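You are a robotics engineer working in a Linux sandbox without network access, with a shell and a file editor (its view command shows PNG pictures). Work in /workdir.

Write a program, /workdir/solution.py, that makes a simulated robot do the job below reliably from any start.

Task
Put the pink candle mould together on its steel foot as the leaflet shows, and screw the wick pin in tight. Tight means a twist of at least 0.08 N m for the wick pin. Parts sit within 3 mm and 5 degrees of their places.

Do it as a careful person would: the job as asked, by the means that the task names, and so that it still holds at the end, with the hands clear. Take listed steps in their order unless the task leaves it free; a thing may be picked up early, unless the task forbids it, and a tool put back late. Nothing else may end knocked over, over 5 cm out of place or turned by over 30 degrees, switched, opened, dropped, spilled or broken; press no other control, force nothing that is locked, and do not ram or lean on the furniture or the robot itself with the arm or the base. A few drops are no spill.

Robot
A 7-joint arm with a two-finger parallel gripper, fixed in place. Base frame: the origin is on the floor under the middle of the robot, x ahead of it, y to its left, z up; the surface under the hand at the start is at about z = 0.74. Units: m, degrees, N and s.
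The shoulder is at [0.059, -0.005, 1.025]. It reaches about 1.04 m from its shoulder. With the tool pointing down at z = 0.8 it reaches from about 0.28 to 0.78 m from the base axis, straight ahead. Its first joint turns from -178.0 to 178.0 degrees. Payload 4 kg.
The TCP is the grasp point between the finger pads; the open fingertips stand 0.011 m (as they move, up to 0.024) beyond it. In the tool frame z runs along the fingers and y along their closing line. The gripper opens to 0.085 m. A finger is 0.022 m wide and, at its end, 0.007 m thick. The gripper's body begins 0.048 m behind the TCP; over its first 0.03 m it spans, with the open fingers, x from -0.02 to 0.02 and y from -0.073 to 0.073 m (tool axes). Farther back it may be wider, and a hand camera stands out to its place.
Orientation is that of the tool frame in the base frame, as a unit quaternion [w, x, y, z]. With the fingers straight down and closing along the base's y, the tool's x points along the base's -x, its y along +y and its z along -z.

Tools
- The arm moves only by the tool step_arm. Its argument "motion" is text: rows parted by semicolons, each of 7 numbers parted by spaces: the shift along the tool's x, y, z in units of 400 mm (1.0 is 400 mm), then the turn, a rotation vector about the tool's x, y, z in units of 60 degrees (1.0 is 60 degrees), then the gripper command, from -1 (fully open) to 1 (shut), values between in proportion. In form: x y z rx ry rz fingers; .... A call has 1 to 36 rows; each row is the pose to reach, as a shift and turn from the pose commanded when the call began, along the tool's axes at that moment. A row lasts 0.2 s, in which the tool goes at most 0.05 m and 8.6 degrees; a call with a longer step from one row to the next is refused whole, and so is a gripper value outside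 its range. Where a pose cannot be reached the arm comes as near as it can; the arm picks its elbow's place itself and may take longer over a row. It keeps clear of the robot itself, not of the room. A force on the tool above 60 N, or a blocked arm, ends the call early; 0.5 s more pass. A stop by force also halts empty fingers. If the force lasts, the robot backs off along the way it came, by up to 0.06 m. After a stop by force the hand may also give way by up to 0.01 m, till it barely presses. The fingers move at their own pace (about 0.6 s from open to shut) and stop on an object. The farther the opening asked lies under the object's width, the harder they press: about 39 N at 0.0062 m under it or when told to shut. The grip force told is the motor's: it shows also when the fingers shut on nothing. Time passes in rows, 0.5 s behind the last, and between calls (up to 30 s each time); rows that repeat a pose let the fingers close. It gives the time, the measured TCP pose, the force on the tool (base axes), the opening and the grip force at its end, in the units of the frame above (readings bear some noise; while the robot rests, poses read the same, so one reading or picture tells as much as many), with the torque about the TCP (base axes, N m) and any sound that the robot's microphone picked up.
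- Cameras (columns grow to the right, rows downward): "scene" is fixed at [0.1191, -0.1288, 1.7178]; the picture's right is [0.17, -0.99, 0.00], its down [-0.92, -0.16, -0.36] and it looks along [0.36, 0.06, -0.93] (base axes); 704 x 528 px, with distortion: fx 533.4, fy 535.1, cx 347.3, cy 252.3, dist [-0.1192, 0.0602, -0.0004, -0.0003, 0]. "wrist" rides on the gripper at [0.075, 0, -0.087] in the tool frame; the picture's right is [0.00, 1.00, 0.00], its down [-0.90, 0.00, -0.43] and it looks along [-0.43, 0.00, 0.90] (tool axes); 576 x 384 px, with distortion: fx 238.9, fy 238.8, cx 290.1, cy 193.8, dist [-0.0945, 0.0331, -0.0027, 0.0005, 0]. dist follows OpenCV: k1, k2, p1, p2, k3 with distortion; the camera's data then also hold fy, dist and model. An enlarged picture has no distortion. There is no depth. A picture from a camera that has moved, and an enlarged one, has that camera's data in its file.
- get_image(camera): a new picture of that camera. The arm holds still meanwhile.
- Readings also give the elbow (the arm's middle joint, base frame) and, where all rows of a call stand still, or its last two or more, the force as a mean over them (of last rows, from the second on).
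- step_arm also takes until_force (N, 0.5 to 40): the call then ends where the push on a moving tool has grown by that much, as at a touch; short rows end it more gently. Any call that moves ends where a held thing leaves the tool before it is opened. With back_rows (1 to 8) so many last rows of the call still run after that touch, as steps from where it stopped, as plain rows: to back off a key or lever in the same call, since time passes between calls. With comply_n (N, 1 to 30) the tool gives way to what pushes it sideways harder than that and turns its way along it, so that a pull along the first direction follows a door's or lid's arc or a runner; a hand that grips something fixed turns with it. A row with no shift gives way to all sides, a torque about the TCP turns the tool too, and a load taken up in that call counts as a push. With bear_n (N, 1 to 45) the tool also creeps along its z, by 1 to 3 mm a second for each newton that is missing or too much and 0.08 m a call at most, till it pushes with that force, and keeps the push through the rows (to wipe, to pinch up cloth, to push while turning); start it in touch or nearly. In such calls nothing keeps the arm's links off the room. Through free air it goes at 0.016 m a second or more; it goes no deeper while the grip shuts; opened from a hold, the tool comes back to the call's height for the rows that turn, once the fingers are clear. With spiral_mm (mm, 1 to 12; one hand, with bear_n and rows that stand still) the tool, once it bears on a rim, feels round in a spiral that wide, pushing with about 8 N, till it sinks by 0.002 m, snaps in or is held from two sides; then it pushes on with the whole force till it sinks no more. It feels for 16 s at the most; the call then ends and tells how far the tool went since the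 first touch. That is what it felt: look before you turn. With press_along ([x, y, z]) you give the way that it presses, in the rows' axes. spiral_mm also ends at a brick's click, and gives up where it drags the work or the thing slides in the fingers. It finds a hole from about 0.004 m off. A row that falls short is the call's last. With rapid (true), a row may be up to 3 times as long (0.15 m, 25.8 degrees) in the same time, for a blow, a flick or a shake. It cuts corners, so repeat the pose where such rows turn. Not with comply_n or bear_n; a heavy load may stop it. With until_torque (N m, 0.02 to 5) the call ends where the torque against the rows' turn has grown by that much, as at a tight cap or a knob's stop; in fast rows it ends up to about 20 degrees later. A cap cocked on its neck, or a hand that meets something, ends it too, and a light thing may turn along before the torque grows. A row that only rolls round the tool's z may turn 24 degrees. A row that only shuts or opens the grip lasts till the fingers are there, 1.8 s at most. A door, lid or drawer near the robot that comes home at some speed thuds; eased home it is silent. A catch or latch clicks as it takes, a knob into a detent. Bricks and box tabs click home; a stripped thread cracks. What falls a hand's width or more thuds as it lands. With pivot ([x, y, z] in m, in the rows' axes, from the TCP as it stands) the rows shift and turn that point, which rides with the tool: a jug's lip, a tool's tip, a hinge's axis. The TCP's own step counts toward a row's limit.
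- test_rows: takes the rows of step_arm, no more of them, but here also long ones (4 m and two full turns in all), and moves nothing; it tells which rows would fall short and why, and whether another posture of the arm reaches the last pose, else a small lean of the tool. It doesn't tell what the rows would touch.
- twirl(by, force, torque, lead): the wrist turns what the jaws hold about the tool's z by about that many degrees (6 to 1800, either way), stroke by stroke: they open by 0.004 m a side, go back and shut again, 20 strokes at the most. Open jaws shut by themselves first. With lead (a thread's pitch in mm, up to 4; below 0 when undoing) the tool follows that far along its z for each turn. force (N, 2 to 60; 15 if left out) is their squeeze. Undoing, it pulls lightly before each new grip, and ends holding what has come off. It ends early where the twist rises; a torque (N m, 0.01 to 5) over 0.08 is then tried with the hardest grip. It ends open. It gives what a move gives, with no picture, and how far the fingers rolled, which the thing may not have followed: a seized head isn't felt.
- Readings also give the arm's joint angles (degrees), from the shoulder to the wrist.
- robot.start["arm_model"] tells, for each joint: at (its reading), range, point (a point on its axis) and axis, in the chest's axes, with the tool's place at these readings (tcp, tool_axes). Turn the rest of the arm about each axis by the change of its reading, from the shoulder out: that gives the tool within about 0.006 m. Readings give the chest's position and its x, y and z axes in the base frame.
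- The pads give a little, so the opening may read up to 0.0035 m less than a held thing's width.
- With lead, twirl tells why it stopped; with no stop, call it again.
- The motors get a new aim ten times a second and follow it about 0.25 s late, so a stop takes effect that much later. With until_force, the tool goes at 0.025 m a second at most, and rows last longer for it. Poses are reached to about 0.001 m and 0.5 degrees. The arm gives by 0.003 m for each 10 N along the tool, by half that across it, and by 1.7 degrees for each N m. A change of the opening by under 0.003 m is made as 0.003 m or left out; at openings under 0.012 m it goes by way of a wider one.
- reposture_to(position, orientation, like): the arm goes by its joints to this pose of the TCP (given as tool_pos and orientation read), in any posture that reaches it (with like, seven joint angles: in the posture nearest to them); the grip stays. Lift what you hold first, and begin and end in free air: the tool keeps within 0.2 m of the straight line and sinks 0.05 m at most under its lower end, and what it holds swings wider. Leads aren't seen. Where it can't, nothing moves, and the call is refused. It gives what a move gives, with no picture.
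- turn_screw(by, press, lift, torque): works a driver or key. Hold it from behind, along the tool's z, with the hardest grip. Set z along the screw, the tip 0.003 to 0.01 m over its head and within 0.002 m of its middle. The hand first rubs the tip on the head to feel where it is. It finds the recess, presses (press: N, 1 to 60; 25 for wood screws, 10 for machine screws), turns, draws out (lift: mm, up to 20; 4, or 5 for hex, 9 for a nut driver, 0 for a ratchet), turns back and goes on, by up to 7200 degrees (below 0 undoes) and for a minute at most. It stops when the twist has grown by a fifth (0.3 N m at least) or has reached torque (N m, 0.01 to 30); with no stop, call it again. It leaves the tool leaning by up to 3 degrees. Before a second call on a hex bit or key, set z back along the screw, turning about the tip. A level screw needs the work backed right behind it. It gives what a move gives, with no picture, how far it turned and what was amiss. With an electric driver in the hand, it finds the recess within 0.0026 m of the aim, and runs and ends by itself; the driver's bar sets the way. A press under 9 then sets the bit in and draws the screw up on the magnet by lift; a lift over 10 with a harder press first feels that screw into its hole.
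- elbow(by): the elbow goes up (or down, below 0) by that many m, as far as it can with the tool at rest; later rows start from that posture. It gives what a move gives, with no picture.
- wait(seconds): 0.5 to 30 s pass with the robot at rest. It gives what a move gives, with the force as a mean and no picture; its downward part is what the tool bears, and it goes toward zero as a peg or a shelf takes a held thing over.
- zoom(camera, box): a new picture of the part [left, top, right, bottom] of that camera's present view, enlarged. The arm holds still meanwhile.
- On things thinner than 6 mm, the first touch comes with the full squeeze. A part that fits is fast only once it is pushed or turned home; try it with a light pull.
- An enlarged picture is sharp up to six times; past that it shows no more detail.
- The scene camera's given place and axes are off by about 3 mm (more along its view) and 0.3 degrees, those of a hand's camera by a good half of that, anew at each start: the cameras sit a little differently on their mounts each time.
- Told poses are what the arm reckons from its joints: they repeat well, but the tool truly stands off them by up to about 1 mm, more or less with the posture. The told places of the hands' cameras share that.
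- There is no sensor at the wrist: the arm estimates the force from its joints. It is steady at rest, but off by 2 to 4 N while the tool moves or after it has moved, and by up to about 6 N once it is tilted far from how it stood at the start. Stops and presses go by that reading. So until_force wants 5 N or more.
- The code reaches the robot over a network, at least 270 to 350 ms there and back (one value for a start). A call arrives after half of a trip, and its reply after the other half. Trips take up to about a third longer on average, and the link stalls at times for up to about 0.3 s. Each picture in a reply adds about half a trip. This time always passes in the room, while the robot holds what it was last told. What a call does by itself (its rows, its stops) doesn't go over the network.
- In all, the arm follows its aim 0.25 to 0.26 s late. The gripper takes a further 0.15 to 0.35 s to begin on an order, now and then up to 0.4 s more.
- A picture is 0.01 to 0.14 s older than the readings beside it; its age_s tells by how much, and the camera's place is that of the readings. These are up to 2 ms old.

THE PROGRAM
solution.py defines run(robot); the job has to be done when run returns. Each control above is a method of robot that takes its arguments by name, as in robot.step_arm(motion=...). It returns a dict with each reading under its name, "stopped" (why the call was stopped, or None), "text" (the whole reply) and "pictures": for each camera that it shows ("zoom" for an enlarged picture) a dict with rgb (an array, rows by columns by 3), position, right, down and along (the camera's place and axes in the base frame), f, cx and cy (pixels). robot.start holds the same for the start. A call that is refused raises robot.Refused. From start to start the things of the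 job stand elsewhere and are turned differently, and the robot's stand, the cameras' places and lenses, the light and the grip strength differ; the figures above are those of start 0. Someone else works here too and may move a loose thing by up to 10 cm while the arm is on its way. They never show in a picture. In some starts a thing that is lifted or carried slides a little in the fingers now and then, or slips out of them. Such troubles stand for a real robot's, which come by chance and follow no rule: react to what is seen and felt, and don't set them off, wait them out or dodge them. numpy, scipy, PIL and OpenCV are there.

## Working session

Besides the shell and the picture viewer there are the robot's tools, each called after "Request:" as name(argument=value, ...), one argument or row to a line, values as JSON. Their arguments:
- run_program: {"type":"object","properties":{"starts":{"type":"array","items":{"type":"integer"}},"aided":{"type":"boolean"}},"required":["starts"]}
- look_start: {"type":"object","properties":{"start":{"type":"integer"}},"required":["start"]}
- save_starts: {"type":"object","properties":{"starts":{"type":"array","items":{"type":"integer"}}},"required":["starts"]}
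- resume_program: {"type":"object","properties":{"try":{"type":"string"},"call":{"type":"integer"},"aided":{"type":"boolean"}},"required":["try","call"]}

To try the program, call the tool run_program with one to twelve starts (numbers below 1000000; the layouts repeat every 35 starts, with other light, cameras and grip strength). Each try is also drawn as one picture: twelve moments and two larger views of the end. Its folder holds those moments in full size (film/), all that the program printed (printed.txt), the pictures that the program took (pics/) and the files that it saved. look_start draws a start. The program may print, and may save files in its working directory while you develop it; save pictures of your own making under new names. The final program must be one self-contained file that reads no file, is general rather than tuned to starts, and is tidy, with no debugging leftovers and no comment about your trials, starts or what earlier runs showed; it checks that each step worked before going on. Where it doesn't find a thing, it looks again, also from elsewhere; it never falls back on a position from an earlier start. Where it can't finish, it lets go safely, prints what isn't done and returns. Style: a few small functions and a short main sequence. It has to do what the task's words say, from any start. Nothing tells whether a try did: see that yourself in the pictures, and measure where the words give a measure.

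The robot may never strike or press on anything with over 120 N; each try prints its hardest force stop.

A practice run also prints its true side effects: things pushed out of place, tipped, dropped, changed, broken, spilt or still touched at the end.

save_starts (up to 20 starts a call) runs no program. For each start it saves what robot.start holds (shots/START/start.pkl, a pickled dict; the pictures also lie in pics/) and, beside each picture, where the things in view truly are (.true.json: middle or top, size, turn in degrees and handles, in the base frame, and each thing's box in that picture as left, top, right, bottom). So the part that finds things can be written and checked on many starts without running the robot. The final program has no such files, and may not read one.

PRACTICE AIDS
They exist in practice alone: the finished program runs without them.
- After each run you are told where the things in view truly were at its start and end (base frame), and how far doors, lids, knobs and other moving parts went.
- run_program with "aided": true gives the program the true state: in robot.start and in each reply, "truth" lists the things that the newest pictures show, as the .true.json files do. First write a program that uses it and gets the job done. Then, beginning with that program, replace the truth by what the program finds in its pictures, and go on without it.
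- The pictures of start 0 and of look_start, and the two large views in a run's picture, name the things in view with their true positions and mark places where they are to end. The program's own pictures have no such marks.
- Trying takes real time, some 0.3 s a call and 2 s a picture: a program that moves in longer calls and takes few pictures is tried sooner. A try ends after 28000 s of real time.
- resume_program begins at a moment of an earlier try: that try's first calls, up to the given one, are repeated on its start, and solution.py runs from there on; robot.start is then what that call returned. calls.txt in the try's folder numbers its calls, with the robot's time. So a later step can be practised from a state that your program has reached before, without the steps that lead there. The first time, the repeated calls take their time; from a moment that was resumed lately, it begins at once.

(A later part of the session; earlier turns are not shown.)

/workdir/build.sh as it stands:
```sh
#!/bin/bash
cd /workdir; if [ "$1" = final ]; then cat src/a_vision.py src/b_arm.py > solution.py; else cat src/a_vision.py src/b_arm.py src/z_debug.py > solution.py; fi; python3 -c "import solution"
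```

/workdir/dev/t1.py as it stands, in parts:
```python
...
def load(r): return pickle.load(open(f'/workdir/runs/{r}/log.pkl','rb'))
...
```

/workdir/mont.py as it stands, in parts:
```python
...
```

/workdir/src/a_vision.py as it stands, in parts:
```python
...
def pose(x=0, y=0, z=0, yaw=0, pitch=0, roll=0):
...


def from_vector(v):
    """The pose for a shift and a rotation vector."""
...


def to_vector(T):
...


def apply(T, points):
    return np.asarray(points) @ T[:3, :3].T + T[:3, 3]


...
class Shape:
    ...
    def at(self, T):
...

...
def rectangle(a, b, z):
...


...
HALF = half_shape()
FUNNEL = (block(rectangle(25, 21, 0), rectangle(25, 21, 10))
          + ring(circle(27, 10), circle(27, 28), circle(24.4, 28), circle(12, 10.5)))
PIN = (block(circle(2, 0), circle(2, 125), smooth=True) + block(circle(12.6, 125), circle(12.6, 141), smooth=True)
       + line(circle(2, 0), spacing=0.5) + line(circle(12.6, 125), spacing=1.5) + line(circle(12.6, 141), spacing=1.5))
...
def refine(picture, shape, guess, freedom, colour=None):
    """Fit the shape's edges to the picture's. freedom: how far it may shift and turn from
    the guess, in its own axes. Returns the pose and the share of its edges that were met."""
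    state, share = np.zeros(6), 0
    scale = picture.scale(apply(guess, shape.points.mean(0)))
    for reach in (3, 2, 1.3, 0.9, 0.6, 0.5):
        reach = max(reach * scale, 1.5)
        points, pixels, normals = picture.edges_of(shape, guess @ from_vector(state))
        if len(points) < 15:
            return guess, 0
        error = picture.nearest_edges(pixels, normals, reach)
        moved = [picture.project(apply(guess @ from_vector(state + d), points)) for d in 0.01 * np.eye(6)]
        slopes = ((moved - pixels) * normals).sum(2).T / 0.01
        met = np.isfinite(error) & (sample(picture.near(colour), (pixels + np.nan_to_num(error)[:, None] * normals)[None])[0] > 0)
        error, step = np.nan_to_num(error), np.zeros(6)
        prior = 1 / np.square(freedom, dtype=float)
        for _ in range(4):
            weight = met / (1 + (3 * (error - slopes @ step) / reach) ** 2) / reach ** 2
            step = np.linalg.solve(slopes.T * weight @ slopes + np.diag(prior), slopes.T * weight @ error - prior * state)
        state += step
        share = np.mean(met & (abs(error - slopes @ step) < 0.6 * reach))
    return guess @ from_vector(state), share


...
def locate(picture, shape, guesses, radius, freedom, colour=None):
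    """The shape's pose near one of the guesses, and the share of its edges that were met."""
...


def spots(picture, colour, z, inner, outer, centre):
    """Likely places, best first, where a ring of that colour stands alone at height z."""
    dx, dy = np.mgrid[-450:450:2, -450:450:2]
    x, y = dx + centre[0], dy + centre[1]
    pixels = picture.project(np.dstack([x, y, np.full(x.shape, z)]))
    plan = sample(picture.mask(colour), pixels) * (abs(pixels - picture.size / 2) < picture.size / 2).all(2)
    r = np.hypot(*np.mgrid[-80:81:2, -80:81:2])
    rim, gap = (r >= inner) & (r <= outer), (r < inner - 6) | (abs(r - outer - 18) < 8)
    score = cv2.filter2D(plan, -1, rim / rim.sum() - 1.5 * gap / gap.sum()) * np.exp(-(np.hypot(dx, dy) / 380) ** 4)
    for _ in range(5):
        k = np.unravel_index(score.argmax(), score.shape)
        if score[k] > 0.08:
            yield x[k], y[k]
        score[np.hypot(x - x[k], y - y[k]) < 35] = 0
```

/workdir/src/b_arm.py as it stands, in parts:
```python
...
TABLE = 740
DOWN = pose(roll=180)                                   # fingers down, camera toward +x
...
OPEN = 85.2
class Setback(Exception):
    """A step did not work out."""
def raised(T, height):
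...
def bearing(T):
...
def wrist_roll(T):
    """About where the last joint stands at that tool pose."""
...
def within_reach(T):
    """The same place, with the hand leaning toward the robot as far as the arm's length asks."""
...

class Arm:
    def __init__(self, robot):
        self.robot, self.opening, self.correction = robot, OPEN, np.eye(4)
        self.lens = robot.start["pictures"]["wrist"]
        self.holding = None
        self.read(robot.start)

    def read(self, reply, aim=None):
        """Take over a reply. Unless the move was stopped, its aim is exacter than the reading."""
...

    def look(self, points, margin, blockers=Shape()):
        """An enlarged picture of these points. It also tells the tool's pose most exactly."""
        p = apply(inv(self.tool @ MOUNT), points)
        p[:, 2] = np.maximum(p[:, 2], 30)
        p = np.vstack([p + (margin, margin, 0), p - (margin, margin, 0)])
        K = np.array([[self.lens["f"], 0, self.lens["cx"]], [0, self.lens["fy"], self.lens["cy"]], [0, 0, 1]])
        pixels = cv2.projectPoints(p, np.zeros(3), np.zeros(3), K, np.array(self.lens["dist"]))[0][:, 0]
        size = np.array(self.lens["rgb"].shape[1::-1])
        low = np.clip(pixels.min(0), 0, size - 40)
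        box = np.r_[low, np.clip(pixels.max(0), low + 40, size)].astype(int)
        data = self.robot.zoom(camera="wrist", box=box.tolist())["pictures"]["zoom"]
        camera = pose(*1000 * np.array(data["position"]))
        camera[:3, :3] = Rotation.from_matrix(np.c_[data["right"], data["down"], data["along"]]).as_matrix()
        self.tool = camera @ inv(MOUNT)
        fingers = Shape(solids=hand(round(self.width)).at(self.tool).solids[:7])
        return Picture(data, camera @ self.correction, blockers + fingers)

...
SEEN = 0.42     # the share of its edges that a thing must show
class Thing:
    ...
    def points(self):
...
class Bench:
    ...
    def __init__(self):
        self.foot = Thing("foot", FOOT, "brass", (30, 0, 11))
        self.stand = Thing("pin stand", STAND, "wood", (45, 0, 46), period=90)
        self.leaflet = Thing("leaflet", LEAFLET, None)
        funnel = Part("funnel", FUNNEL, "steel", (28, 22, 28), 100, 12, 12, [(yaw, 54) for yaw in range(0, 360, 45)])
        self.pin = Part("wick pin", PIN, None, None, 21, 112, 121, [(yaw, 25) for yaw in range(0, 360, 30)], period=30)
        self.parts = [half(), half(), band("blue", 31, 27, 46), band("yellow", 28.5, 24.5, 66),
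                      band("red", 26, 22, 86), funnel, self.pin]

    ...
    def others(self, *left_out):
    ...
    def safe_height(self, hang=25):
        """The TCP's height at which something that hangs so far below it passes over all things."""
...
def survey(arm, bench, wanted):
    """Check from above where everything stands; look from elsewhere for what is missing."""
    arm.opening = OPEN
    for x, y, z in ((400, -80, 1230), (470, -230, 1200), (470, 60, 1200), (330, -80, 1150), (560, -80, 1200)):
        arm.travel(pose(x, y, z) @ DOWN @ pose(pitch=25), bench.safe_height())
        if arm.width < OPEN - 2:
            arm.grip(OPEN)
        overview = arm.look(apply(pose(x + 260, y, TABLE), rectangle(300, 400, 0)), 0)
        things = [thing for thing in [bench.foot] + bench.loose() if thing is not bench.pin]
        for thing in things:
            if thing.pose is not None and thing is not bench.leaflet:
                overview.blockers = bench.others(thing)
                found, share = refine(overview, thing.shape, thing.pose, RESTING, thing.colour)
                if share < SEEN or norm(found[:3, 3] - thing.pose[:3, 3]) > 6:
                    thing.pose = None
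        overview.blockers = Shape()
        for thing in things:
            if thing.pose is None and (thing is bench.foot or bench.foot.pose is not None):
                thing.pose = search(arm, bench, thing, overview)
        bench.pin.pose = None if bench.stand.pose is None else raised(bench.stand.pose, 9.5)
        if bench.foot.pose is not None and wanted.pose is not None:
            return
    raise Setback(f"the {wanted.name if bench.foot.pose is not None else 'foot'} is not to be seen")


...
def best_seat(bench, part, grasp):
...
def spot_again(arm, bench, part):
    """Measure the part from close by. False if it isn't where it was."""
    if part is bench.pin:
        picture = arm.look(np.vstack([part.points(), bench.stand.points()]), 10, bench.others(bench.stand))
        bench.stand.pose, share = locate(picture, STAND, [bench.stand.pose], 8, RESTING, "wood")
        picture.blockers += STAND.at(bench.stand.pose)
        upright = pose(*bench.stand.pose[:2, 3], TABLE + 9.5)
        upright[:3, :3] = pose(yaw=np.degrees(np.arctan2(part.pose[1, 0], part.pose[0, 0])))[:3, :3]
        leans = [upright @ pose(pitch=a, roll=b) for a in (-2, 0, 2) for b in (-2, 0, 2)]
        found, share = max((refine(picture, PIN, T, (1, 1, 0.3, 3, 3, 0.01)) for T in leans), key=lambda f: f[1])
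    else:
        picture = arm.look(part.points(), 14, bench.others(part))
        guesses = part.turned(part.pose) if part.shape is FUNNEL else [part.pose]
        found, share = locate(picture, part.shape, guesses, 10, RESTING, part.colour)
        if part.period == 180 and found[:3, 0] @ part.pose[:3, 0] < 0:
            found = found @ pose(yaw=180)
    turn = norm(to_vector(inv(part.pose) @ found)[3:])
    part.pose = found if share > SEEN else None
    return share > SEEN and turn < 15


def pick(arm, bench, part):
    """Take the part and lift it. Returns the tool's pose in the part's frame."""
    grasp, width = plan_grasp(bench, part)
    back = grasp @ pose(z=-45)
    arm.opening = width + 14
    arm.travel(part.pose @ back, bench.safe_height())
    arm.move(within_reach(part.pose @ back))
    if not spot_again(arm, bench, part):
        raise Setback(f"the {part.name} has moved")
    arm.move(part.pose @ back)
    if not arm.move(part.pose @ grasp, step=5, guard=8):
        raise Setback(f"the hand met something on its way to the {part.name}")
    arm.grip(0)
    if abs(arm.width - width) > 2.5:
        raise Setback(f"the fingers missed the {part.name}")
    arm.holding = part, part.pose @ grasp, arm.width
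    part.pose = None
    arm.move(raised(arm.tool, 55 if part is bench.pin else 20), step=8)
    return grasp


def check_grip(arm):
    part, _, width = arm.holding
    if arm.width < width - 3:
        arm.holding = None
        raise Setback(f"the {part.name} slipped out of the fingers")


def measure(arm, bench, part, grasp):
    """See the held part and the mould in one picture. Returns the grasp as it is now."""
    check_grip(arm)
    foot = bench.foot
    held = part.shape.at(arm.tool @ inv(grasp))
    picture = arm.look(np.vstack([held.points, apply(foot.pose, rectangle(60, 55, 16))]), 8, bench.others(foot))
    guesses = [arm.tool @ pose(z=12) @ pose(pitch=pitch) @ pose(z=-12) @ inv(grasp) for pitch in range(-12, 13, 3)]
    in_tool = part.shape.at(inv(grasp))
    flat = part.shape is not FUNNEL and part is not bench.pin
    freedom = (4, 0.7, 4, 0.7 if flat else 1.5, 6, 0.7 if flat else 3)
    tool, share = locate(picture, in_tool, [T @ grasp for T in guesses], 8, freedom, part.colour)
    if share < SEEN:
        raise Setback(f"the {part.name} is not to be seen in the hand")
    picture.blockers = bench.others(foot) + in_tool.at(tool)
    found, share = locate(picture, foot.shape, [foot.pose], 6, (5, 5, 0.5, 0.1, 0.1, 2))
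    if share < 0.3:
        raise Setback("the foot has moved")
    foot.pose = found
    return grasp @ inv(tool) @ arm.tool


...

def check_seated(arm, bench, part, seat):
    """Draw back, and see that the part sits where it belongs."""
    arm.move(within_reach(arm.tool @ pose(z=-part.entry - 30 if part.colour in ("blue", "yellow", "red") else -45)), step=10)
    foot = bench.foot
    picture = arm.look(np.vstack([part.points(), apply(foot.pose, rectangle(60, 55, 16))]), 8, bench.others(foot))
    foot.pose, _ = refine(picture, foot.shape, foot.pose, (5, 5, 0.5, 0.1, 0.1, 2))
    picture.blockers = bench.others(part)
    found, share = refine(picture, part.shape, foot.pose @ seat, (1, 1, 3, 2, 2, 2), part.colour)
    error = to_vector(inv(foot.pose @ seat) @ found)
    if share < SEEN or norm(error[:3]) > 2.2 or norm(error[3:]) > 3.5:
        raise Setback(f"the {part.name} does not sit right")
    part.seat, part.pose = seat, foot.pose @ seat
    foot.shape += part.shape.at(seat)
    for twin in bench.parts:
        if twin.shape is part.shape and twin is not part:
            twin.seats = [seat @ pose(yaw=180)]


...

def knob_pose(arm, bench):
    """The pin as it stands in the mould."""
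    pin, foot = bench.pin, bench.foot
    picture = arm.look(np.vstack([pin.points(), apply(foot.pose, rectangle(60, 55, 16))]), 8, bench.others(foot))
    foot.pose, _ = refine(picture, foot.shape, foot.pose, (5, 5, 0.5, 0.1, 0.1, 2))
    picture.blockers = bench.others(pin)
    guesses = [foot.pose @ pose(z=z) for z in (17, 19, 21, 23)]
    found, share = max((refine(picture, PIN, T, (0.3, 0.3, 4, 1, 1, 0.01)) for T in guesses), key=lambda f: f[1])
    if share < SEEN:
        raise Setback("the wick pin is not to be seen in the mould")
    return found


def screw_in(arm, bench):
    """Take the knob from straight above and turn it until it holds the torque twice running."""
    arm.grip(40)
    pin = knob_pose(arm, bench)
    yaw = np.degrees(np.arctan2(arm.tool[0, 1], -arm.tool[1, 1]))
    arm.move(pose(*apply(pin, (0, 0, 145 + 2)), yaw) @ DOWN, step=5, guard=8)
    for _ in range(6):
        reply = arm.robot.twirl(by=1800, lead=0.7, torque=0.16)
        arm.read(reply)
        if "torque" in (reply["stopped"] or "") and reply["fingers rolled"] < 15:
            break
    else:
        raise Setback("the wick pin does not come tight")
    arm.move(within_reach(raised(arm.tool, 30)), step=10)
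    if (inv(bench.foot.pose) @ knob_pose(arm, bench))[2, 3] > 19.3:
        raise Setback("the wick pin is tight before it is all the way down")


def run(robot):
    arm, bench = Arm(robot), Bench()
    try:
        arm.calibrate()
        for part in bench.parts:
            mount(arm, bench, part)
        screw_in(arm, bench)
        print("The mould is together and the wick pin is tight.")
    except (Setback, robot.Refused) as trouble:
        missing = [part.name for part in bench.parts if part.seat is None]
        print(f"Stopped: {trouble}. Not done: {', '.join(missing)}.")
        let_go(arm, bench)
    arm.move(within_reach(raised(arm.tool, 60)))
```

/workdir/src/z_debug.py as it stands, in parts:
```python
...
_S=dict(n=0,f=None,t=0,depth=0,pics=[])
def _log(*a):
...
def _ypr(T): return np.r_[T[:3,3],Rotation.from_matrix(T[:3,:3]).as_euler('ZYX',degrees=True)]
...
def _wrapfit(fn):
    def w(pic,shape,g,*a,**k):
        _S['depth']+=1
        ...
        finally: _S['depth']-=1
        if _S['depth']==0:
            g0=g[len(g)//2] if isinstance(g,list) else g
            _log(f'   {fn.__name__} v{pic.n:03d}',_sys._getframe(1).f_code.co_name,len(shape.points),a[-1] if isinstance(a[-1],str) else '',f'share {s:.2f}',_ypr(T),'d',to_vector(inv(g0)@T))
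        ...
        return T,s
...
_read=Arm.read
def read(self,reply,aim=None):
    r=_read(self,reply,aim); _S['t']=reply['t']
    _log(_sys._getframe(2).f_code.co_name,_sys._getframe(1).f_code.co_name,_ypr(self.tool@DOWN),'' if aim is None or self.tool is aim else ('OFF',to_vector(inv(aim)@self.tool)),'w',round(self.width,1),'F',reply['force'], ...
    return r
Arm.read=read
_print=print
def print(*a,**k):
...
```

View /tmp/m.png

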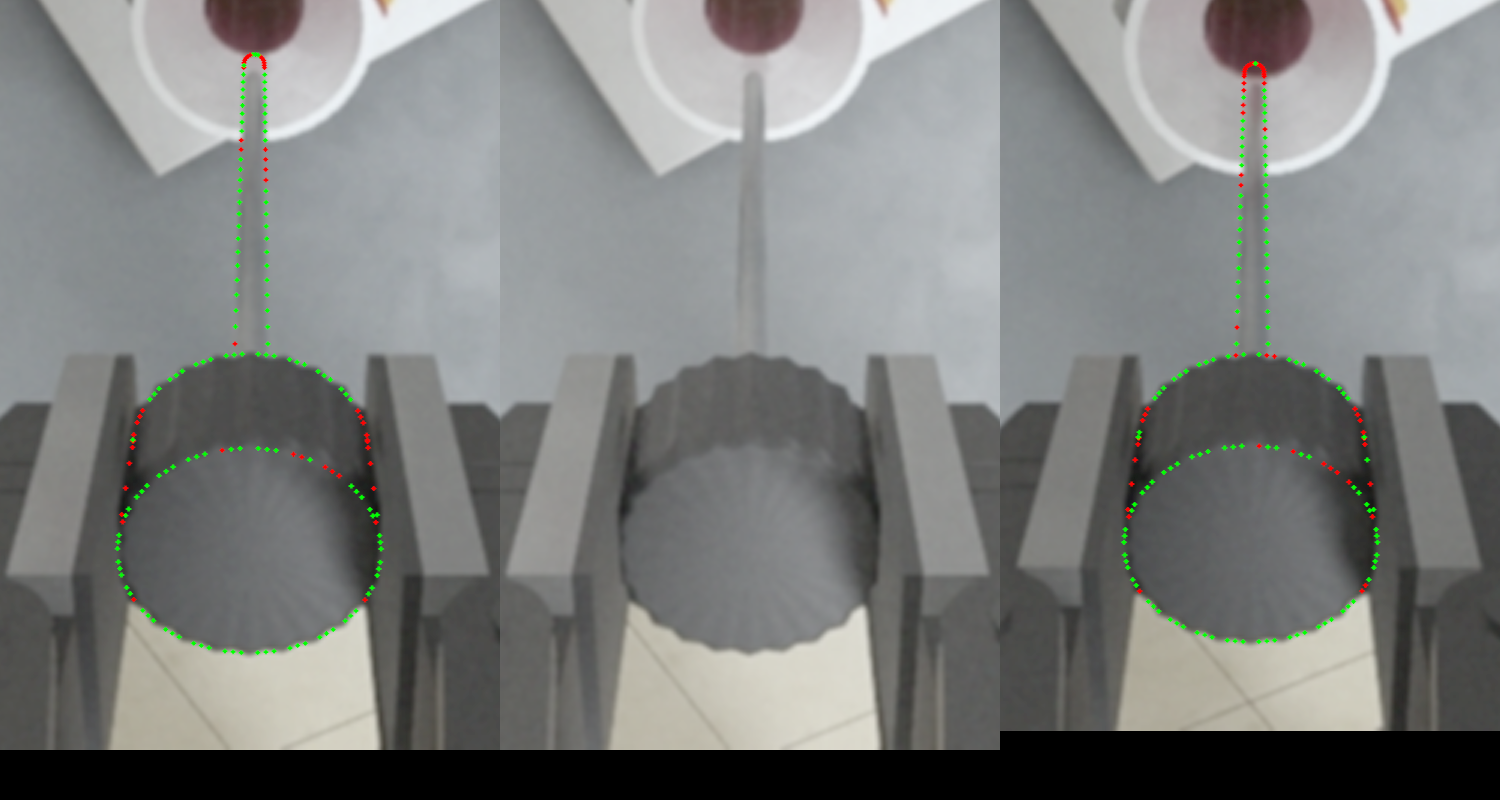

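```bash
cd /workdir && python3 - <<'E'
s=open('src/a_vision.py').read()
s=s.replace("for reach in (3, 2, 1.3, 0.9, 0.6, 0.5):","for reach in np.geomspace(min(3, max(freedom[:3])), 0.5, 6):")
s=s.replace("""def apply(T, points):""","""def heading(T):
    return np.degrees(np.arctan2(T[1, 0], T[0, 0]))


def apply(T, points):""")
open('src/a_vision.py','w').write(s)

s=open('src/b_arm.py').read()
def rep(a,b,new):
    global s
    i=s.index(a); j=s.index(b,i); s=s[:i]+new+s[j:]
rep("class Arm:","    def look(self",'''def route(start, goal, step):
    """Poses on the straight way to the goal, turning the way round that the wrist can."""
    turn = wrist_roll(goal) + bearing(goal) - wrist_roll(start) - bearing(start)
    shift = goal[:3, 3] - start[:3, 3]
    facing = pose(*-start[:3, 3]) @ start
    tilt = to_vector(inv(pose(*goal[:3, 3], yaw=turn) @ facing) @ goal)
    n = 1 + int(max(norm(shift) / step, (abs(turn) + norm(tilt)) / 6))
    return [pose(*start[:3, 3] + k * shift, yaw=k * turn) @ facing @ from_vector(k * tilt) for k in np.arange(1, n + 1) / n]


class Arm:
    def __init__(self, robot):
        self.robot, self.opening, self.correction = robot, OPEN, np.eye(4)
        self.lens = robot.start["pictures"]["wrist"]
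        self.holding = None
        self.read(robot.start)

    def read(self, reply, aim=None):
        """Take over a reply. Unless the move was stopped, its aim is exacter than the reading."""
        self.width = 1000 * reply["grip_width"]
        self.tool = pose(*1000 * np.array(reply["tool_pos"]))
        self.tool[:3, :3] = Rotation.from_quat(np.roll(reply["orientation"], -1)).as_matrix()
        if aim is not None and not reply["stopped"] and norm(to_vector(inv(aim) @ self.tool)) < 2:
            self.tool = aim
        if self.holding and (self.width < self.holding[2] - 4 or "left the tool" in (reply["stopped"] or "")):
            part, self.holding = self.holding[0], None
            raise Setback(f"the {part.name} slipped out of the fingers")
        return not reply["stopped"]

    def move(self, goal, step=30, guard=None):
        """Go straight to the goal, step mm a row. False if a force of guard N ended the move."""
        poses = route(self.tool, goal, step)
        for first in range(0, len(poses), 28):
            leg = poses[first:first + 28]
            rows = [np.r_[to_vector(inv(self.tool) @ T) / np.repeat((400, 60), 3), 1 - 2 * self.opening / OPEN] for T in leg]
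            motion = "; ".join(" ".join(f"{v:.6f}" for v in row) for row in rows)
            if not self.read(self.robot.step_arm(motion=motion, **({"until_force": guard} if guard else {})), leg[-1]):
                return False
        return True

    def grip(self, opening):
        self.opening = min(opening, OPEN)
        self.move(self.tool)

    def rise(self, height):
        if self.tool[2, 3] < height - 2:
            self.move(within_reach(raised(self.tool, height - self.tool[2, 3])), step=20)

    def travel(self, goal, height):
        """Go up to that height at least, and across to above the goal."""
        self.rise(height)
        if not self.move(within_reach(raised(goal, max(0, height - goal[2, 3])))):
            raise Setback("the arm was stopped on its way")

    def unwind(self, goal):
        """Go to a pose high over the table in the posture with the elbow upright."""
        goal = within_reach(goal)
        self.read(self.robot.reposture_to(
            position=(goal[:3, 3] / 1000).tolist(),
            orientation=np.roll(Rotation.from_matrix(goal[:3, :3]).as_quat(), 1).tolist(),
            like=[bearing(goal), 20, 0, 80, 0, 80, wrist_roll(goal)]), goal)

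''')
s=s.replace("PIN, None, None, 21, 112, 121,","PIN, None, None, 21, 89, 121,")
s=s.replace("""        arm.travel(pose(x, y, z) @ DOWN @ pose(pitch=25), bench.safe_height())
""","""        arm.rise(bench.safe_height(75))
        arm.unwind(pose(x, y, z) @ DOWN @ pose(pitch=25))
""")
s=s.replace("    if abs(arm.width - width) > 2.5:","    if not -4 < arm.width - width < 2.5:")
s=s.replace("upright[:3, :3] = pose(yaw=np.degrees(np.arctan2(part.pose[1, 0], part.pose[0, 0])))[:3, :3]","upright[:3, :3] = pose(yaw=heading(part.pose))[:3, :3]")
rep("def check_grip(arm):","def check_seated",'''def sight_foot(arm, bench, part, T, radius):
    """A picture of the foot and of the part at pose T; the foot's pose is taken from it."""
    foot, shape = bench.foot, part.shape.at(T)
    picture = arm.look(np.vstack([shape.points, foot.points()]), 8, bench.others(foot, part) + shape)
    freedom = (radius, radius, 0.1, 0.01, 0.01, radius / 2)
    found, share = locate(picture, foot.shape, [foot.pose], radius - 1, freedom)
    if share < 0.35:
        raise Setback("the foot has moved")
    foot.pose = pose(*found[:2, 3], TABLE, heading(found))
    picture.blockers = bench.others(part)
    return picture


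def measure(arm, bench, part, grasp, radius):
    """See the held part and the mould in one picture. Returns the grasp as it is now."""
    picture = sight_foot(arm, bench, part, arm.tool @ inv(grasp), radius)
    guesses = [arm.tool @ pose(z=12) @ pose(pitch=pitch) @ pose(z=-12) for pitch in np.arange(-12, 13, 1.5)]
    flat = part.shape is not FUNNEL and part is not bench.pin
    freedom = (4, 0.7, 4, 0.7 if flat else 1.5, 6, 0.7 if flat else 3)
    tool, share = locate(picture, part.shape.at(inv(grasp)), guesses, 8, freedom, part.colour)
    if share < SEEN:
        raise Setback(f"the {part.name} is not to be seen in the hand")
    return grasp @ inv(tool) @ arm.tool


def set_in(arm, bench, part, grasp):
    """Carry the part to the mould, line it up by sight and lower it onto its seat."""
    foot, seat = bench.foot, best_seat(bench, part, grasp)
    beside = pose(4 if part.shape is HALF else 0)      # a half comes down clear of the other one
    aim = seat @ pose(0.25 if part.shape is HALF else 0)
    hang = arm.tool[2, 3] - apply(arm.tool @ inv(grasp), part.shape.points)[:, 2].min()
    arm.travel(raised(foot.pose @ seat @ beside @ grasp, part.entry + 5), bench.safe_height(hang))
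    grasp = measure(arm, bench, part, grasp, 6)
    for guard in (8, 12, 16):
        over = raised(foot.pose @ seat @ beside @ grasp, part.entry)
        arm.travel(over, arm.tool[2, 3])
        arm.move(over, step=5, guard=10)
        grasp = measure(arm, bench, part, grasp, 1.5)
        arm.move(raised(foot.pose @ aim @ grasp, part.entry), step=3)
        if arm.move(foot.pose @ aim @ grasp, step=3, guard=guard):
            break
        arm.move(raised(foot.pose @ aim @ grasp, part.entry), step=5)
    else:
        raise Setback(f"the {part.name} does not go onto its seat")
    arm.holding, part.pose = None, foot.pose @ seat
    arm.grip(arm.width + 12)
    return seat


''')
rep("    foot = bench.foot\n    picture = arm.look(np.vstack([part.points(), apply(foot.pose, rectangle(60","    found, share = refine(picture, part.shape, foot.pose @ seat",'''    foot = bench.foot
    picture = sight_foot(arm, bench, part, part.pose, 1.5)
''')
s=s.replace("for _ in range(5):\n        survey","for _ in range(8):\n        survey")
rep("def knob_pose","def run(robot)",'''def knob_pose(arm, bench):
    """The pin as it stands in the mould."""
    picture = sight_foot(arm, bench, bench.pin, bench.pin.pose, 1.5)
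    guesses = [bench.foot.pose @ pose(z=z) for z in (17, 19, 21, 23)]
    found, share = max((refine(picture, PIN, T, (0.3, 0.3, 4, 1, 1, 0.01)) for T in guesses), key=lambda f: f[1])
    if share < SEEN:
        raise Setback("the wick pin is not to be seen in the mould")
    return found


def screw_in(arm, bench):
    """Take the knob from straight above and turn it until it holds the torque twice running."""
    arm.grip(40)
    pin = knob_pose(arm, bench)
    arm.move(pose(*apply(pin, (0, 0, 145 + 2)), heading(arm.tool)) @ DOWN, step=5, guard=8)
    turned = 0
    for _ in range(6):
        reply = arm.robot.twirl(by=1800, lead=0.7, torque=0.16)
        arm.read(reply)
        turned += reply["fingers rolled"]
        if "torque" in (reply["stopped"] or "") and reply["fingers rolled"] < 15:
            break
    else:
        raise Setback("the wick pin does not come tight")
    arm.move(within_reach(raised(arm.tool, 30)), step=10)
    knob_pose(arm, bench)
    if turned < 1200:
        raise Setback("the wick pin is tight before it is all the way down")
    bench.pin.seat = bench.pin.seats[0]


''')
open('src/b_arm.py','w').write(s)

s=open('src/z_debug.py').read()
s=s.replace("""    r=_read(self,reply,aim); _S['t']=reply['t']
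""","""    _S['t']=reply['t']
    try: r=_read(self,reply,aim)
    except Setback: _log('SLIP at',_ypr(self.tool@DOWN),_sys._getframe(2).f_code.co_name,_sys._getframe(3).f_code.co_name,'w',self.width,reply['text'].split('\\n')[-3:]); raise
""")
s=s.replace("        if _S['depth']==0:\n            g0","        if _S['depth']==0 and (_sys._getframe(1).f_code.co_name!='<genexpr>' or s>getattr(pic,'best',0)):\n            g0")
open('src/z_debug.py','w').write(s)
E
./build.sh; cat runs/012_start0/calls.txt | sed -n 14,22p | cut -c1-200
python3 - <<'E'
import json,glob,numpy as np
for k in range(20):
    try: d=json.load(open(glob.glob(f'/workdir/shots/{k}/pics/*scene.true.json')[0]))
    except Exception as e: print(k,e); continue
    if k==0: print(str(d)[:700])
E
```

```text
14 19.8 s step_arm
15 20.0 s zoom
16 21.2 s step_arm
17 24.0 s step_arm
18 25.9 s step_arm
19 27.6 s step_arm
20 29.5 s step_arm
21 37.0 s reposture_to
22 38.4 s step_arm
{'time_s': 0.0, 'things': [{'name': 'pink mould half', 'centre': [0.4, -0.163, 0.786], 'size': [0.029, 0.05, 0.092], 'yaw': 120.0, 'tilt': 0, 'foot_top_z': [0.74, 0.832], 'box': [379, 278, 406, 319]}, {'name': 'pink mould half', 'centre': [0.482, 0.026, 0.786], 'size': [0.029, 0.05, 0.092], 'yaw': 70.0, 'tilt': 0, 'foot_top_z': [0.74, 0.832], 'box': [287, 221, 313, 262]}, {'name': 'blue mould band', 'centre': [0.587, 0.006, 0.746], 'size': [0.062, 0.054, 0.012], 'yaw': 82.0, 'tilt': 0, 'foot_top_z': [0.74, 0.752], 'box': [302, 185, 339, 218]}, {'name': 'yellow mould band', 'centre': [0.425, -0.062, 0.746], 'size': [0.057, 0.049, 0.012], 'yaw': 59.0, 'tilt': 0, 'foot_top_z': [0.74, 0.752], 'b
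```

Request:
run_program(
  starts=[1,2,5,7],
)

```text
start 1: the program ran to its end; ended at 710 s after 259 calls; force stops 0; side effects: none; picture: runs/013_start1/film.png
truly, at the start (base frame, m): pink mould half middle [0.585, -0.308, 0.786], turned 160.0 degrees; pink mould half middle [0.643, 0.171, 0.786], turned -151.0 degrees; blue mould band middle [0.63, 0.044, 0.746], turned -180.0 degrees; yellow mould band middle [0.684, -0.065, 0.746], turned 166.0 degrees; red mould band middle [0.596, -0.063, 0.746], turned 53.0 degrees; mould funnel middle [0.727, -0.368, 0.754], turned 35.0 degrees; wick pin middle [0.733, 0.031, 0.82], turned 17.0 degrees
truly, at the end (base frame, m): pink mould half middle [0.708, -0.2, 0.802], turned -90.0 degrees; pink mould half middle [0.708, -0.171, 0.802], turned 90.0 degrees; blue mould band middle [0.708, -0.185, 0.792], turned 90.0 degrees; yellow mould band middle [0.707, -0.185, 0.812], turned -90.0 degrees; red mould band middle [0.707, -0.185, 0.832], turned 90.0 degrees; mould funnel middle [0.707, -0.185, 0.854], turned 90.0 degrees; wick pin middle [0.708, -0.185, 0.828], turned -27.0 degrees; steel mould foot middle [0.708, -0.185, 0.757], turned -90.0 degrees; leaflet middle [0.97, -0.159, 0.873], turned -88.0 degrees; pin stand middle [0.732, 0.032, 0.767], turned -73.0 degrees; clear ribboned lid middle [0.76, -0.512, 0.767], turned 1.0 degrees; orange hexagon wax melt middle [0.603, -0.55, 0.751], turned -73.0 degrees
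Trying again: the mould half slipped out of the fingers.
Trying again: the mould half does not sit right.
Trying again: the yellow band has moved.
Trying again: the funnel has moved.
Trying again: the funnel has moved.
Trying again: the funnel slipped out of the fingers.
Trying again: the funnel slipped out of the fingers.
The mould is together and the wick pin is tight.

start 2: the program ran to its end; ended at 513 s after 167 calls; force stops 0; side effects: none; picture: runs/013_start2/film.png
truly, at the start (base frame, m): pink mould half middle [0.597, -0.36, 0.786], turned -169.0 degrees; pink mould half middle [0.672, 0.006, 0.786], turned -86.0 degrees; blue mould band middle [0.48, -0.05, 0.746], turned 75.0 degrees; yellow mould band middle [0.684, -0.325, 0.746], turned 134.0 degrees; red mould band middle [0.476, -0.174, 0.746], turned -133.0 degrees; mould funnel middle [0.453, -0.295, 0.754], turned 126.0 degrees; wick pin middle [0.564, 0.056, 0.82], turned -27.0 degrees
truly, at the end (base frame, m): pink mould half middle [0.608, -0.199, 0.802], turned -90.0 degrees; pink mould half middle [0.608, -0.17, 0.802], turned 90.0 degrees; blue mould band middle [0.608, -0.185, 0.792], turned 90.0 degrees; yellow mould band middle [0.608, -0.185, 0.812], turned 90.0 degrees; red mould band middle [0.608, -0.184, 0.832], turned -90.0 degrees; mould funnel middle [0.608, -0.185, 0.854], turned 90.0 degrees; wick pin middle [0.608, -0.185, 0.828], turned -58.0 degrees; steel mould foot middle [0.608, -0.185, 0.757], turned -90.0 degrees; leaflet middle [0.875, -0.195, 0.873], turned -90.0 degrees; pin stand middle [0.564, 0.058, 0.767], turned -117.0 degrees; clear ribboned lid middle [0.66, -0.512, 0.767], turned 1.0 degrees; orange hexagon wax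 melt middle [0.503, -0.55, 0.751], turned -73.0 degrees
The mould is together and the wick pin is tight.

start 5: the program ran to its end; ended at 7 s after 6 calls; force stops 0; side effects: none; picture: runs/013_start5/film.png
truly, at the start (base frame, m): pink mould half middle [0.579, 0.053, 0.786], turned 111.0 degrees; pink mould half middle [0.763, -0.171, 0.786], turned 5.0 degrees; blue mould band middle [0.55, 0.144, 0.746], turned -127.0 degrees; yellow mould band middle [0.506, -0.135, 0.746], turned 101.0 degrees; red mould band middle [0.49, 0.05, 0.746], turned 23.0 degrees; mould funnel middle [0.578, -0.229, 0.754], turned -31.0 degrees; wick pin middle [0.7, 0.139, 0.82], turned -5.0 degrees; pin stand middle [0.7, 0.141, 0.767], turned -95.0 degrees
truly, at the end (base frame, m): pink mould half middle [0.579, 0.053, 0.786], turned 111.0 degrees; pink mould half middle [0.763, -0.171, 0.786], turned 5.0 degrees; blue mould band middle [0.55, 0.144, 0.746], turned -127.0 degrees; yellow mould band middle [0.506, -0.135, 0.746], turned 101.0 degrees; red mould band middle [0.49, 0.05, 0.746], turned 23.0 degrees; mould funnel middle [0.578, -0.229, 0.754], turned -31.0 degrees; wick pin middle [0.7, 0.139, 0.82], turned -5.0 degrees
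Stopped: it found no way there; nothing moved. Not done: mould half, mould half, blue band, yellow band, red band, funnel, wick pin.

start 7: the program ran to its end; ended at 497 s after 165 calls; force stops 0; side effects: none; picture: runs/013_start7/film.png
truly, at the start (base frame, m): pink mould half middle [0.731, -0.202, 0.786], turned 136.0 degrees; pink mould half middle [0.7, 0.034, 0.786], turned -103.0 degrees; blue mould band middle [0.567, -0.054, 0.746], turned 118.0 degrees; yellow mould band middle [0.59, -0.195, 0.746], turned -144.0 degrees; red mould band middle [0.772, 0.123, 0.746], turned 112.0 degrees; mould funnel middle [0.586, -0.297, 0.754], turned -72.0 degrees; wick pin middle [0.631, 0.115, 0.82], turned 4.0 degrees
truly, at the end (base frame, m): pink mould half middle [0.708, -0.07, 0.802], turned 90.0 degrees; pink mould half middle [0.708, -0.099, 0.802], turned -90.0 degrees; blue mould band middle [0.708, -0.085, 0.792], turned 90.0 degrees; yellow mould band middle [0.708, -0.084, 0.812], turned -90.0 degrees; red mould band middle [0.708, -0.085, 0.832], turned 90.0 degrees; mould funnel middle [0.708, -0.084, 0.854], turned -90.0 degrees; wick pin middle [0.708, -0.085, 0.828], turned 2.0 degrees; steel mould foot middle [0.708, -0.085, 0.757], turned -90.0 degrees; leaflet middle [0.975, -0.104, 0.873], turned -88.0 degrees; pin stand middle [0.63, 0.117, 0.767], turned -86.0 degrees; clear ribboned lid middle [0.76, -0.412, 0.767], turned 1.0 degrees
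The mould is together and the wick pin is tight.
```

```bash
cd /workdir && cut -c1-200 runs/013_start5/log.txt; echo; grep -n -B4 -A1 -E 'SLIP|!!!' runs/013_start1/log.txt | cut -c1-210
```

```text
   0.0 run __init__ [ 468.5  276.1 1067.7  180.     0.1   -0. ]  w 85.2 F [0.0, 0.0, 0.0] j7 140.9  
   1.4 grip move [ 468.5  276.1 1067.7  180.     0.1   -0. ]  w 85.2 F [0.2, -0.3, 0.0] j7 140.9  
   1.4    refine v001 <genexpr> 90  share 0.48 [ 471.4  273.1 1071.   179.9    0.1 -179.9] d [ 0.2  0.7  0.1  0.  -0.   0. ]
   1.4    refine v001 <genexpr> 90  share 0.56 [ 471.5  273.1 1064.9  179.9    0.1 -179.9] d [ 0.2  0.7  3.3 -0.  -0.   0. ]
   1.4    refine v001 <genexpr> 90  share 0.93 [ 467.9  275.7 1070.   179.9    0.1 -179.9] d [ 3.7  0.2  1.2  0.  -0.   0. ]
   1.4    refine v001 <genexpr> 90  share 0.97 [ 468.   275.7 1069.9  179.9    0.1 -179.9] d [ 3.7  0.2 -1.8  0.  -0.   0. ]
   1.4 !!! Stopped: it found no way there; nothing moved. Not done: mould half, mould half, blue band, yellow band, red band, funnel, wick pin.
   3.6 grip move [ 468.7  275.4 1068.2  179.9    0.1    0.1]  w 85.2 F [0.2, -0.2, 0.0] j7 140.9  
   5.6 let_go move [ 468.6  275.5 1113.2  179.9    0.1    0.1]  w 85.2 F [0.8, -0.7, 0.1] j7 141.2  
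   7.1 run move [ 468.6  275.5 1173.2  179.9    0.1    0.1]  w 85.2 F [0.3, -1.0, 0.3] j7 141.5  

20-  22.9 pick move [ 587.  -309.4  880.3  -19.8    0.    -0.1]  w 49.3 F [-0.1, 0.6, -1.9] j7 12.1  
21-  25.7 pick move [ 587.  -309.5  835.3  -19.8    0.    -0.1]  w 49.3 F [1.2, 0.2, -0.9] j7 12.2  
22-  27.9 grip move [ 587.  -309.5  835.3  -19.8    0.    -0.1]  w 34.7 F [1.3, 0.3, -0.1] j7 12.2  
23-  29.3 pick move [ 587.  -309.5  855.3  -19.8    0.    -0.1]  w 34.7 F [0.7, 1.3, -1.0] j7 12.2  
24:  31.8 SLIP at [ 587.1 -308.6 1004.3  -19.9   -0.    -0.1] rise travel w 12.9 ['chest axes: [[1.0, 0.0, 0.0], [0.0, 1.0, 0.0], [0.0, 0.0, 1.0]]', 'heard: thud', 'stopped in row 8: the held thing left the too
25:  31.8 !!! Trying again: the mould half slipped out of the fingers.
26-  33.4 grip move [ 587.1 -308.6 1004.3  -19.9   -0.    -0.1]  w 24.8 F [1.6, 0.0, -0.8] j7 11.7  
--
55-  74.9 grip move [ 708.2 -172.4  850.2  -89.9   -0.    -0. ]  w 47.3 F [1.4, 0.4, -0.8] j7 -69.3  
56-  76.8 check_seated move [ 708.2 -172.3  895.2  -89.9   -0.    -0. ]  w 47.3 F [1.9, 0.5, -1.6] j7 -69.9  
57-  76.8    locate v017 sight_foot 869  share 0.67 [ 708.2 -185.6  740.    89.9    0.     0. ] d [-0.3 -0.   0.   0.   0.   0.1]
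58-  76.8    refine v017 check_seated 461 pink share 0.36 [ 708.9 -185.6  755.7   89.8    0.8   -0.9] d [ 0.  -0.7 -0.3 -0.9  0.8 -0.1]
59:  76.8 !!! Trying again: the mould half does not sit right.
60-  78.6 grip move [ 708.3 -172.6  895.   -90.1   -0.    -0.1]  w 59.2 F [1.8, 0.5, -1.6] j7 -69.9  
--
159- 227.5    refine v033 survey 279 steel share 0.75 [ 727.9 -370.3  740.1   34.8   -0.    -0. ] d [ 1.1 -0.5  0.  -0.  -0.  -0.4]
160- 234.1 travel move [ 684.2  -64.1  934.8 -103.9    0.2   -0.3] ('OFF', array([-3.2, -0.1,  0.2, -0.3, -0.2, -0. ])) w 70.7 F [-0.1, 0.3, -2.2] j7 -100.2  
161- 235.9 pick move [ 683.3  -67.2  807.  -103.9   -0.    -0. ]  w 70.7 F [1.4, 0.6, -0.8] j7 -100.6  
162- 235.9    locate v034 spot_again 292 yellow share 0.07 [700.2 -58.  740.  168.2  -0.    0. ] d [-14.1 -12.9   0.    0.   -0.    2.1]
163: 235.9 !!! Trying again: the yellow band has moved.
164- 237.7 grip move [ 683.4  -67.8  807.3 -103.9    0.2    0.1]  w 82.9 F [1.6, 0.6, -1.9] j7 -100.7  
--
226- 332.9    refine v046 survey 279 steel share 0.80 [ 727.3 -369.6  740.1   35.2   -0.    -0. ] d [ 1.   0.4  0.  -0.  -0.   0.1]
227- 339.1 travel move [ 720.1 -361.2  935.   -55.1  -12.7    1.4]  w 67.9 F [2.0, 0.3, -0.8] j7 -27.4  
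228- 340.7 pick move [ 720.1 -361.2  818.2  -54.8  -10.     0. ]  w 67.9 F [0.4, 1.2, -0.3] j7 -28.0  
229- 340.7    locate v047 spot_again 279 steel share 0.85 [ 727.2 -368.5  740.6  138.3    0.    -0. ] d [ 1.4 -1.1  0.5 -0.  -0.  13.1]
230: 340.7 !!! Trying again: the funnel has moved.
231- 342.9 grip move [ 720.7 -361.4  818.5  -55.   -10.2   -0.1]  w 80.1 F [1.5, 1.3, -0.6] j7 -28.0  
--
237- 351.2    refine v048 survey 279 steel share 0.72 [ 727.2 -369.6  740.6  -43.2   -0.     0. ] d [ 0.8 -0.9  0.  -0.  -0.  -1.5]
238- 357.4 travel move [ 717.7 -368.2  935.8    3.9  -13.2   -2.4] ('OFF', array([ 2. , -0.8, -0.4, -0.2, -0.1, -0.1])) w 67.9 F [1.8, 1.9, -2.4] j7 36.2  
239- 359.9 pick move [ 715.9 -369.1  818.7    3.3  -10.    -0. ]  w 67.9 F [0.3, 1.4, -0.8] j7 37.2  
240- 359.9    locate v049 spot_again 279 steel share 0.89 [ 727.3 -368.3  741.    34.8    0.    -0. ] d [  0.2   0.5   0.4   0.    0.  -13.5]
241: 359.9 !!! Trying again: the funnel has moved.
242- 362.8 grip move [ 716.6 -369.6  820.     3.4  -10.2    0.1]  w 80.1 F [1.8, 0.8, -0.5] j7 37.2  
--
252- 380.6 pick move [ 720.8 -359.2  819.5  -55.1  -10.    -0. ]  w 67.9 F [1.1, 0.5, 1.4] j7 -28.2  
253- 383.4 pick move [ 725.3 -365.6  775.2  -55.1  -10.    -0. ]  w 67.9 F [1.9, 1.0, -0.9] j7 -28.0  
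254- 385.3 grip move [ 725.3 -365.6  775.2  -55.1  -10.    -0. ]  w 53.9 F [1.9, 0.7, -1.1] j7 -28.0  
255- 386.8 pick move [ 725.3 -365.6  795.2  -55.1  -10.    -0. ]  w 53.9 F [1.2, 0.5, -1.7] j7 -27.9  
256: 388.4 SLIP at [ 725.5 -364.6  865.   -55.5  -11.9    1.5] rise travel w 9.1 ['chest position: [-0.0001, -0.0, 1.0249]', 'chest axes: [[1.0, 0.0, 0.0], [0.0, 1.0, 0.0], [0.0, 0.0, 1.0]]', 'stopped in row 4:
257: 388.4 !!! Trying again: the funnel slipped out of the fingers.
258- 389.8 grip move [ 725.5 -364.6  865.   -55.5  -11.9    1.5]  w 20.6 F [0.9, 1.8, -1.5] j7 -27.6  
--
270- 411.3 pick move [ 739.3 -379.9  774.9  -48.4  -15.     0. ]  w 68.3 F [2.0, -0.3, 0.0] j7 -20.9  
271- 413.3 grip move [ 739.3 -379.9  774.9  -48.4  -15.     0. ]  w 53.9 F [1.9, 0.8, -0.4] j7 -20.9  
272- 414.8 pick move [ 739.3 -379.9  794.9  -48.4  -15.     0. ]  w 53.9 F [2.1, 1.6, -1.1] j7 -20.7  
273- 417.3 rise move [ 739.3 -379.9  944.4  -48.7  -17.9    1. ]  w 53.9 F [1.1, 1.8, 0.0] j7 -20.5  
274: 419.5 SLIP at [ 717.3 -260.6  943.7  -19.1  -15.9    0.3] travel set_in w 0.0 ['chest axes: [[1.0, 0.0, 0.0], [0.0, 1.0, 0.0], [0.0, 0.0, 1.0]]', 'heard: thud', 'stopped in row 6: the held thing left the t
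275: 419.5 !!! Trying again: the funnel slipped out of the fingers.
276- 421.1 grip move [ 717.3 -260.6  943.7  -19.1  -15.9    0.3]  w 11.9 F [0.9, 1.0, -1.0] j7 3.2  
--
343- 707.4    locate v067 sight_foot 2958  share 0.73 [ 707.6 -185.5  740.    90.     0.    -0. ] d [ 0.   0.3  0.  -0.   0.   0. ]
344- 707.4    refine v067 <genexpr> 1043  share 0.58 [ 707.6 -185.5  756.9   90.     0.1    0.2] d [ 0.  -0.  -0.1  0.2  0.1  0. ]
345- 707.4    refine v067 <genexpr> 1043  share 0.59 [ 707.6 -185.5  757.3   90.    -0.     0.2] d [ 0.  -0.  -3.7  0.2 -0.   0. ]
346- 707.4    refine v067 <genexpr> 1043  share 0.60 [ 707.6 -185.5  757.5   90.    -0.1    0.3] d [-0.  -0.  -5.5  0.3 -0.1  0. ]
347: 707.4 !!! The mould is together and the wick pin is tight.
348- 709.6 run move [ 708.4 -185.2  993.6  -47.7   -1.5    0.7]  w 40.9 F [0.7, 1.5, -0.8] j7 -29.9  
```

View /workdir/runs/013_start1/film.png

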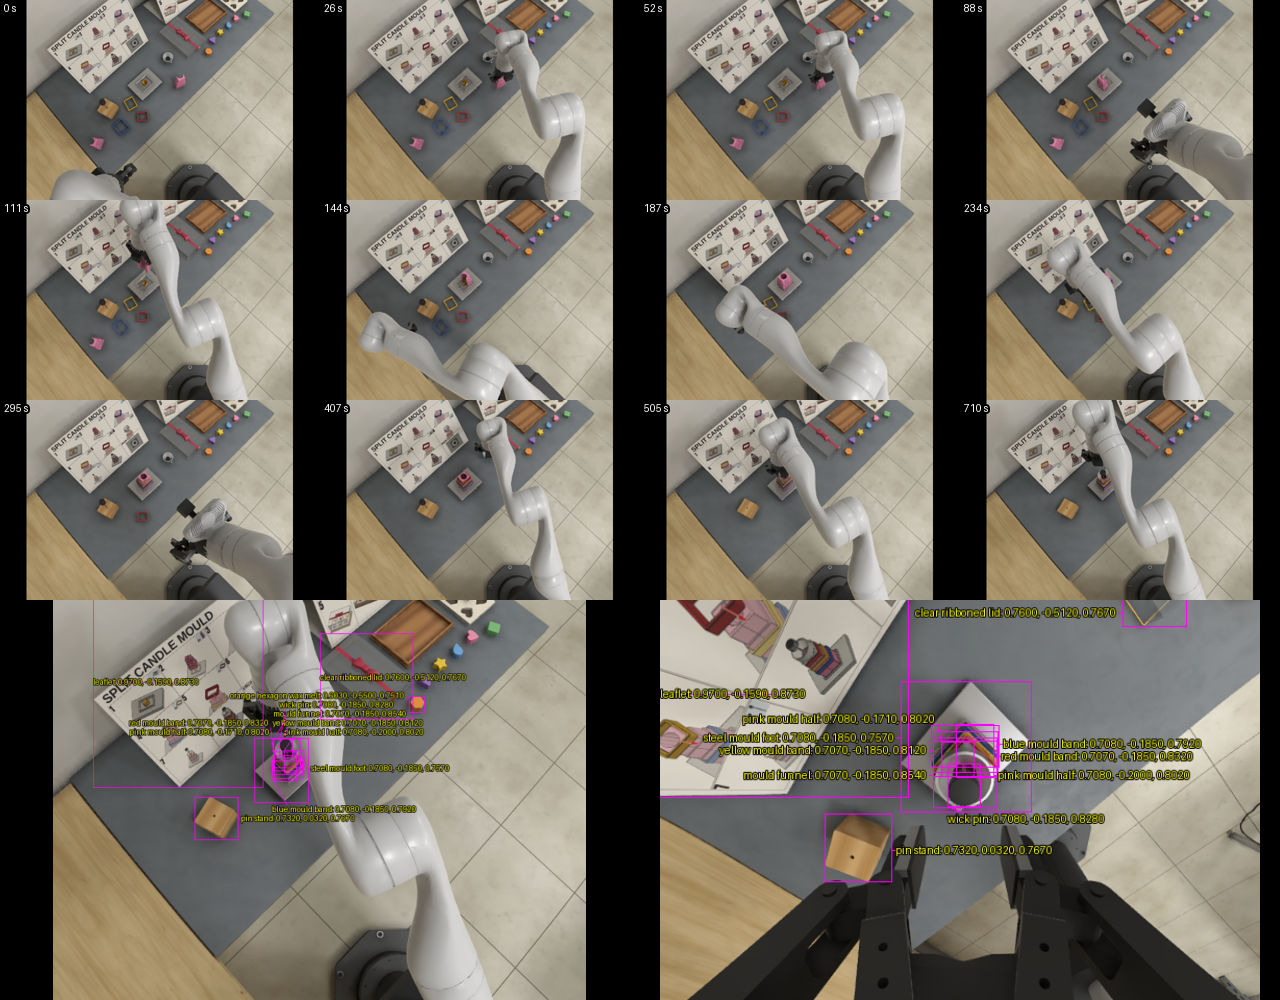

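```bash
cd /workdir && python3 mont.py /tmp/m.png 3 600 runs/013_start1/v0{15,16,17,47,49,34}.jpg
```

```text
(no output)
```

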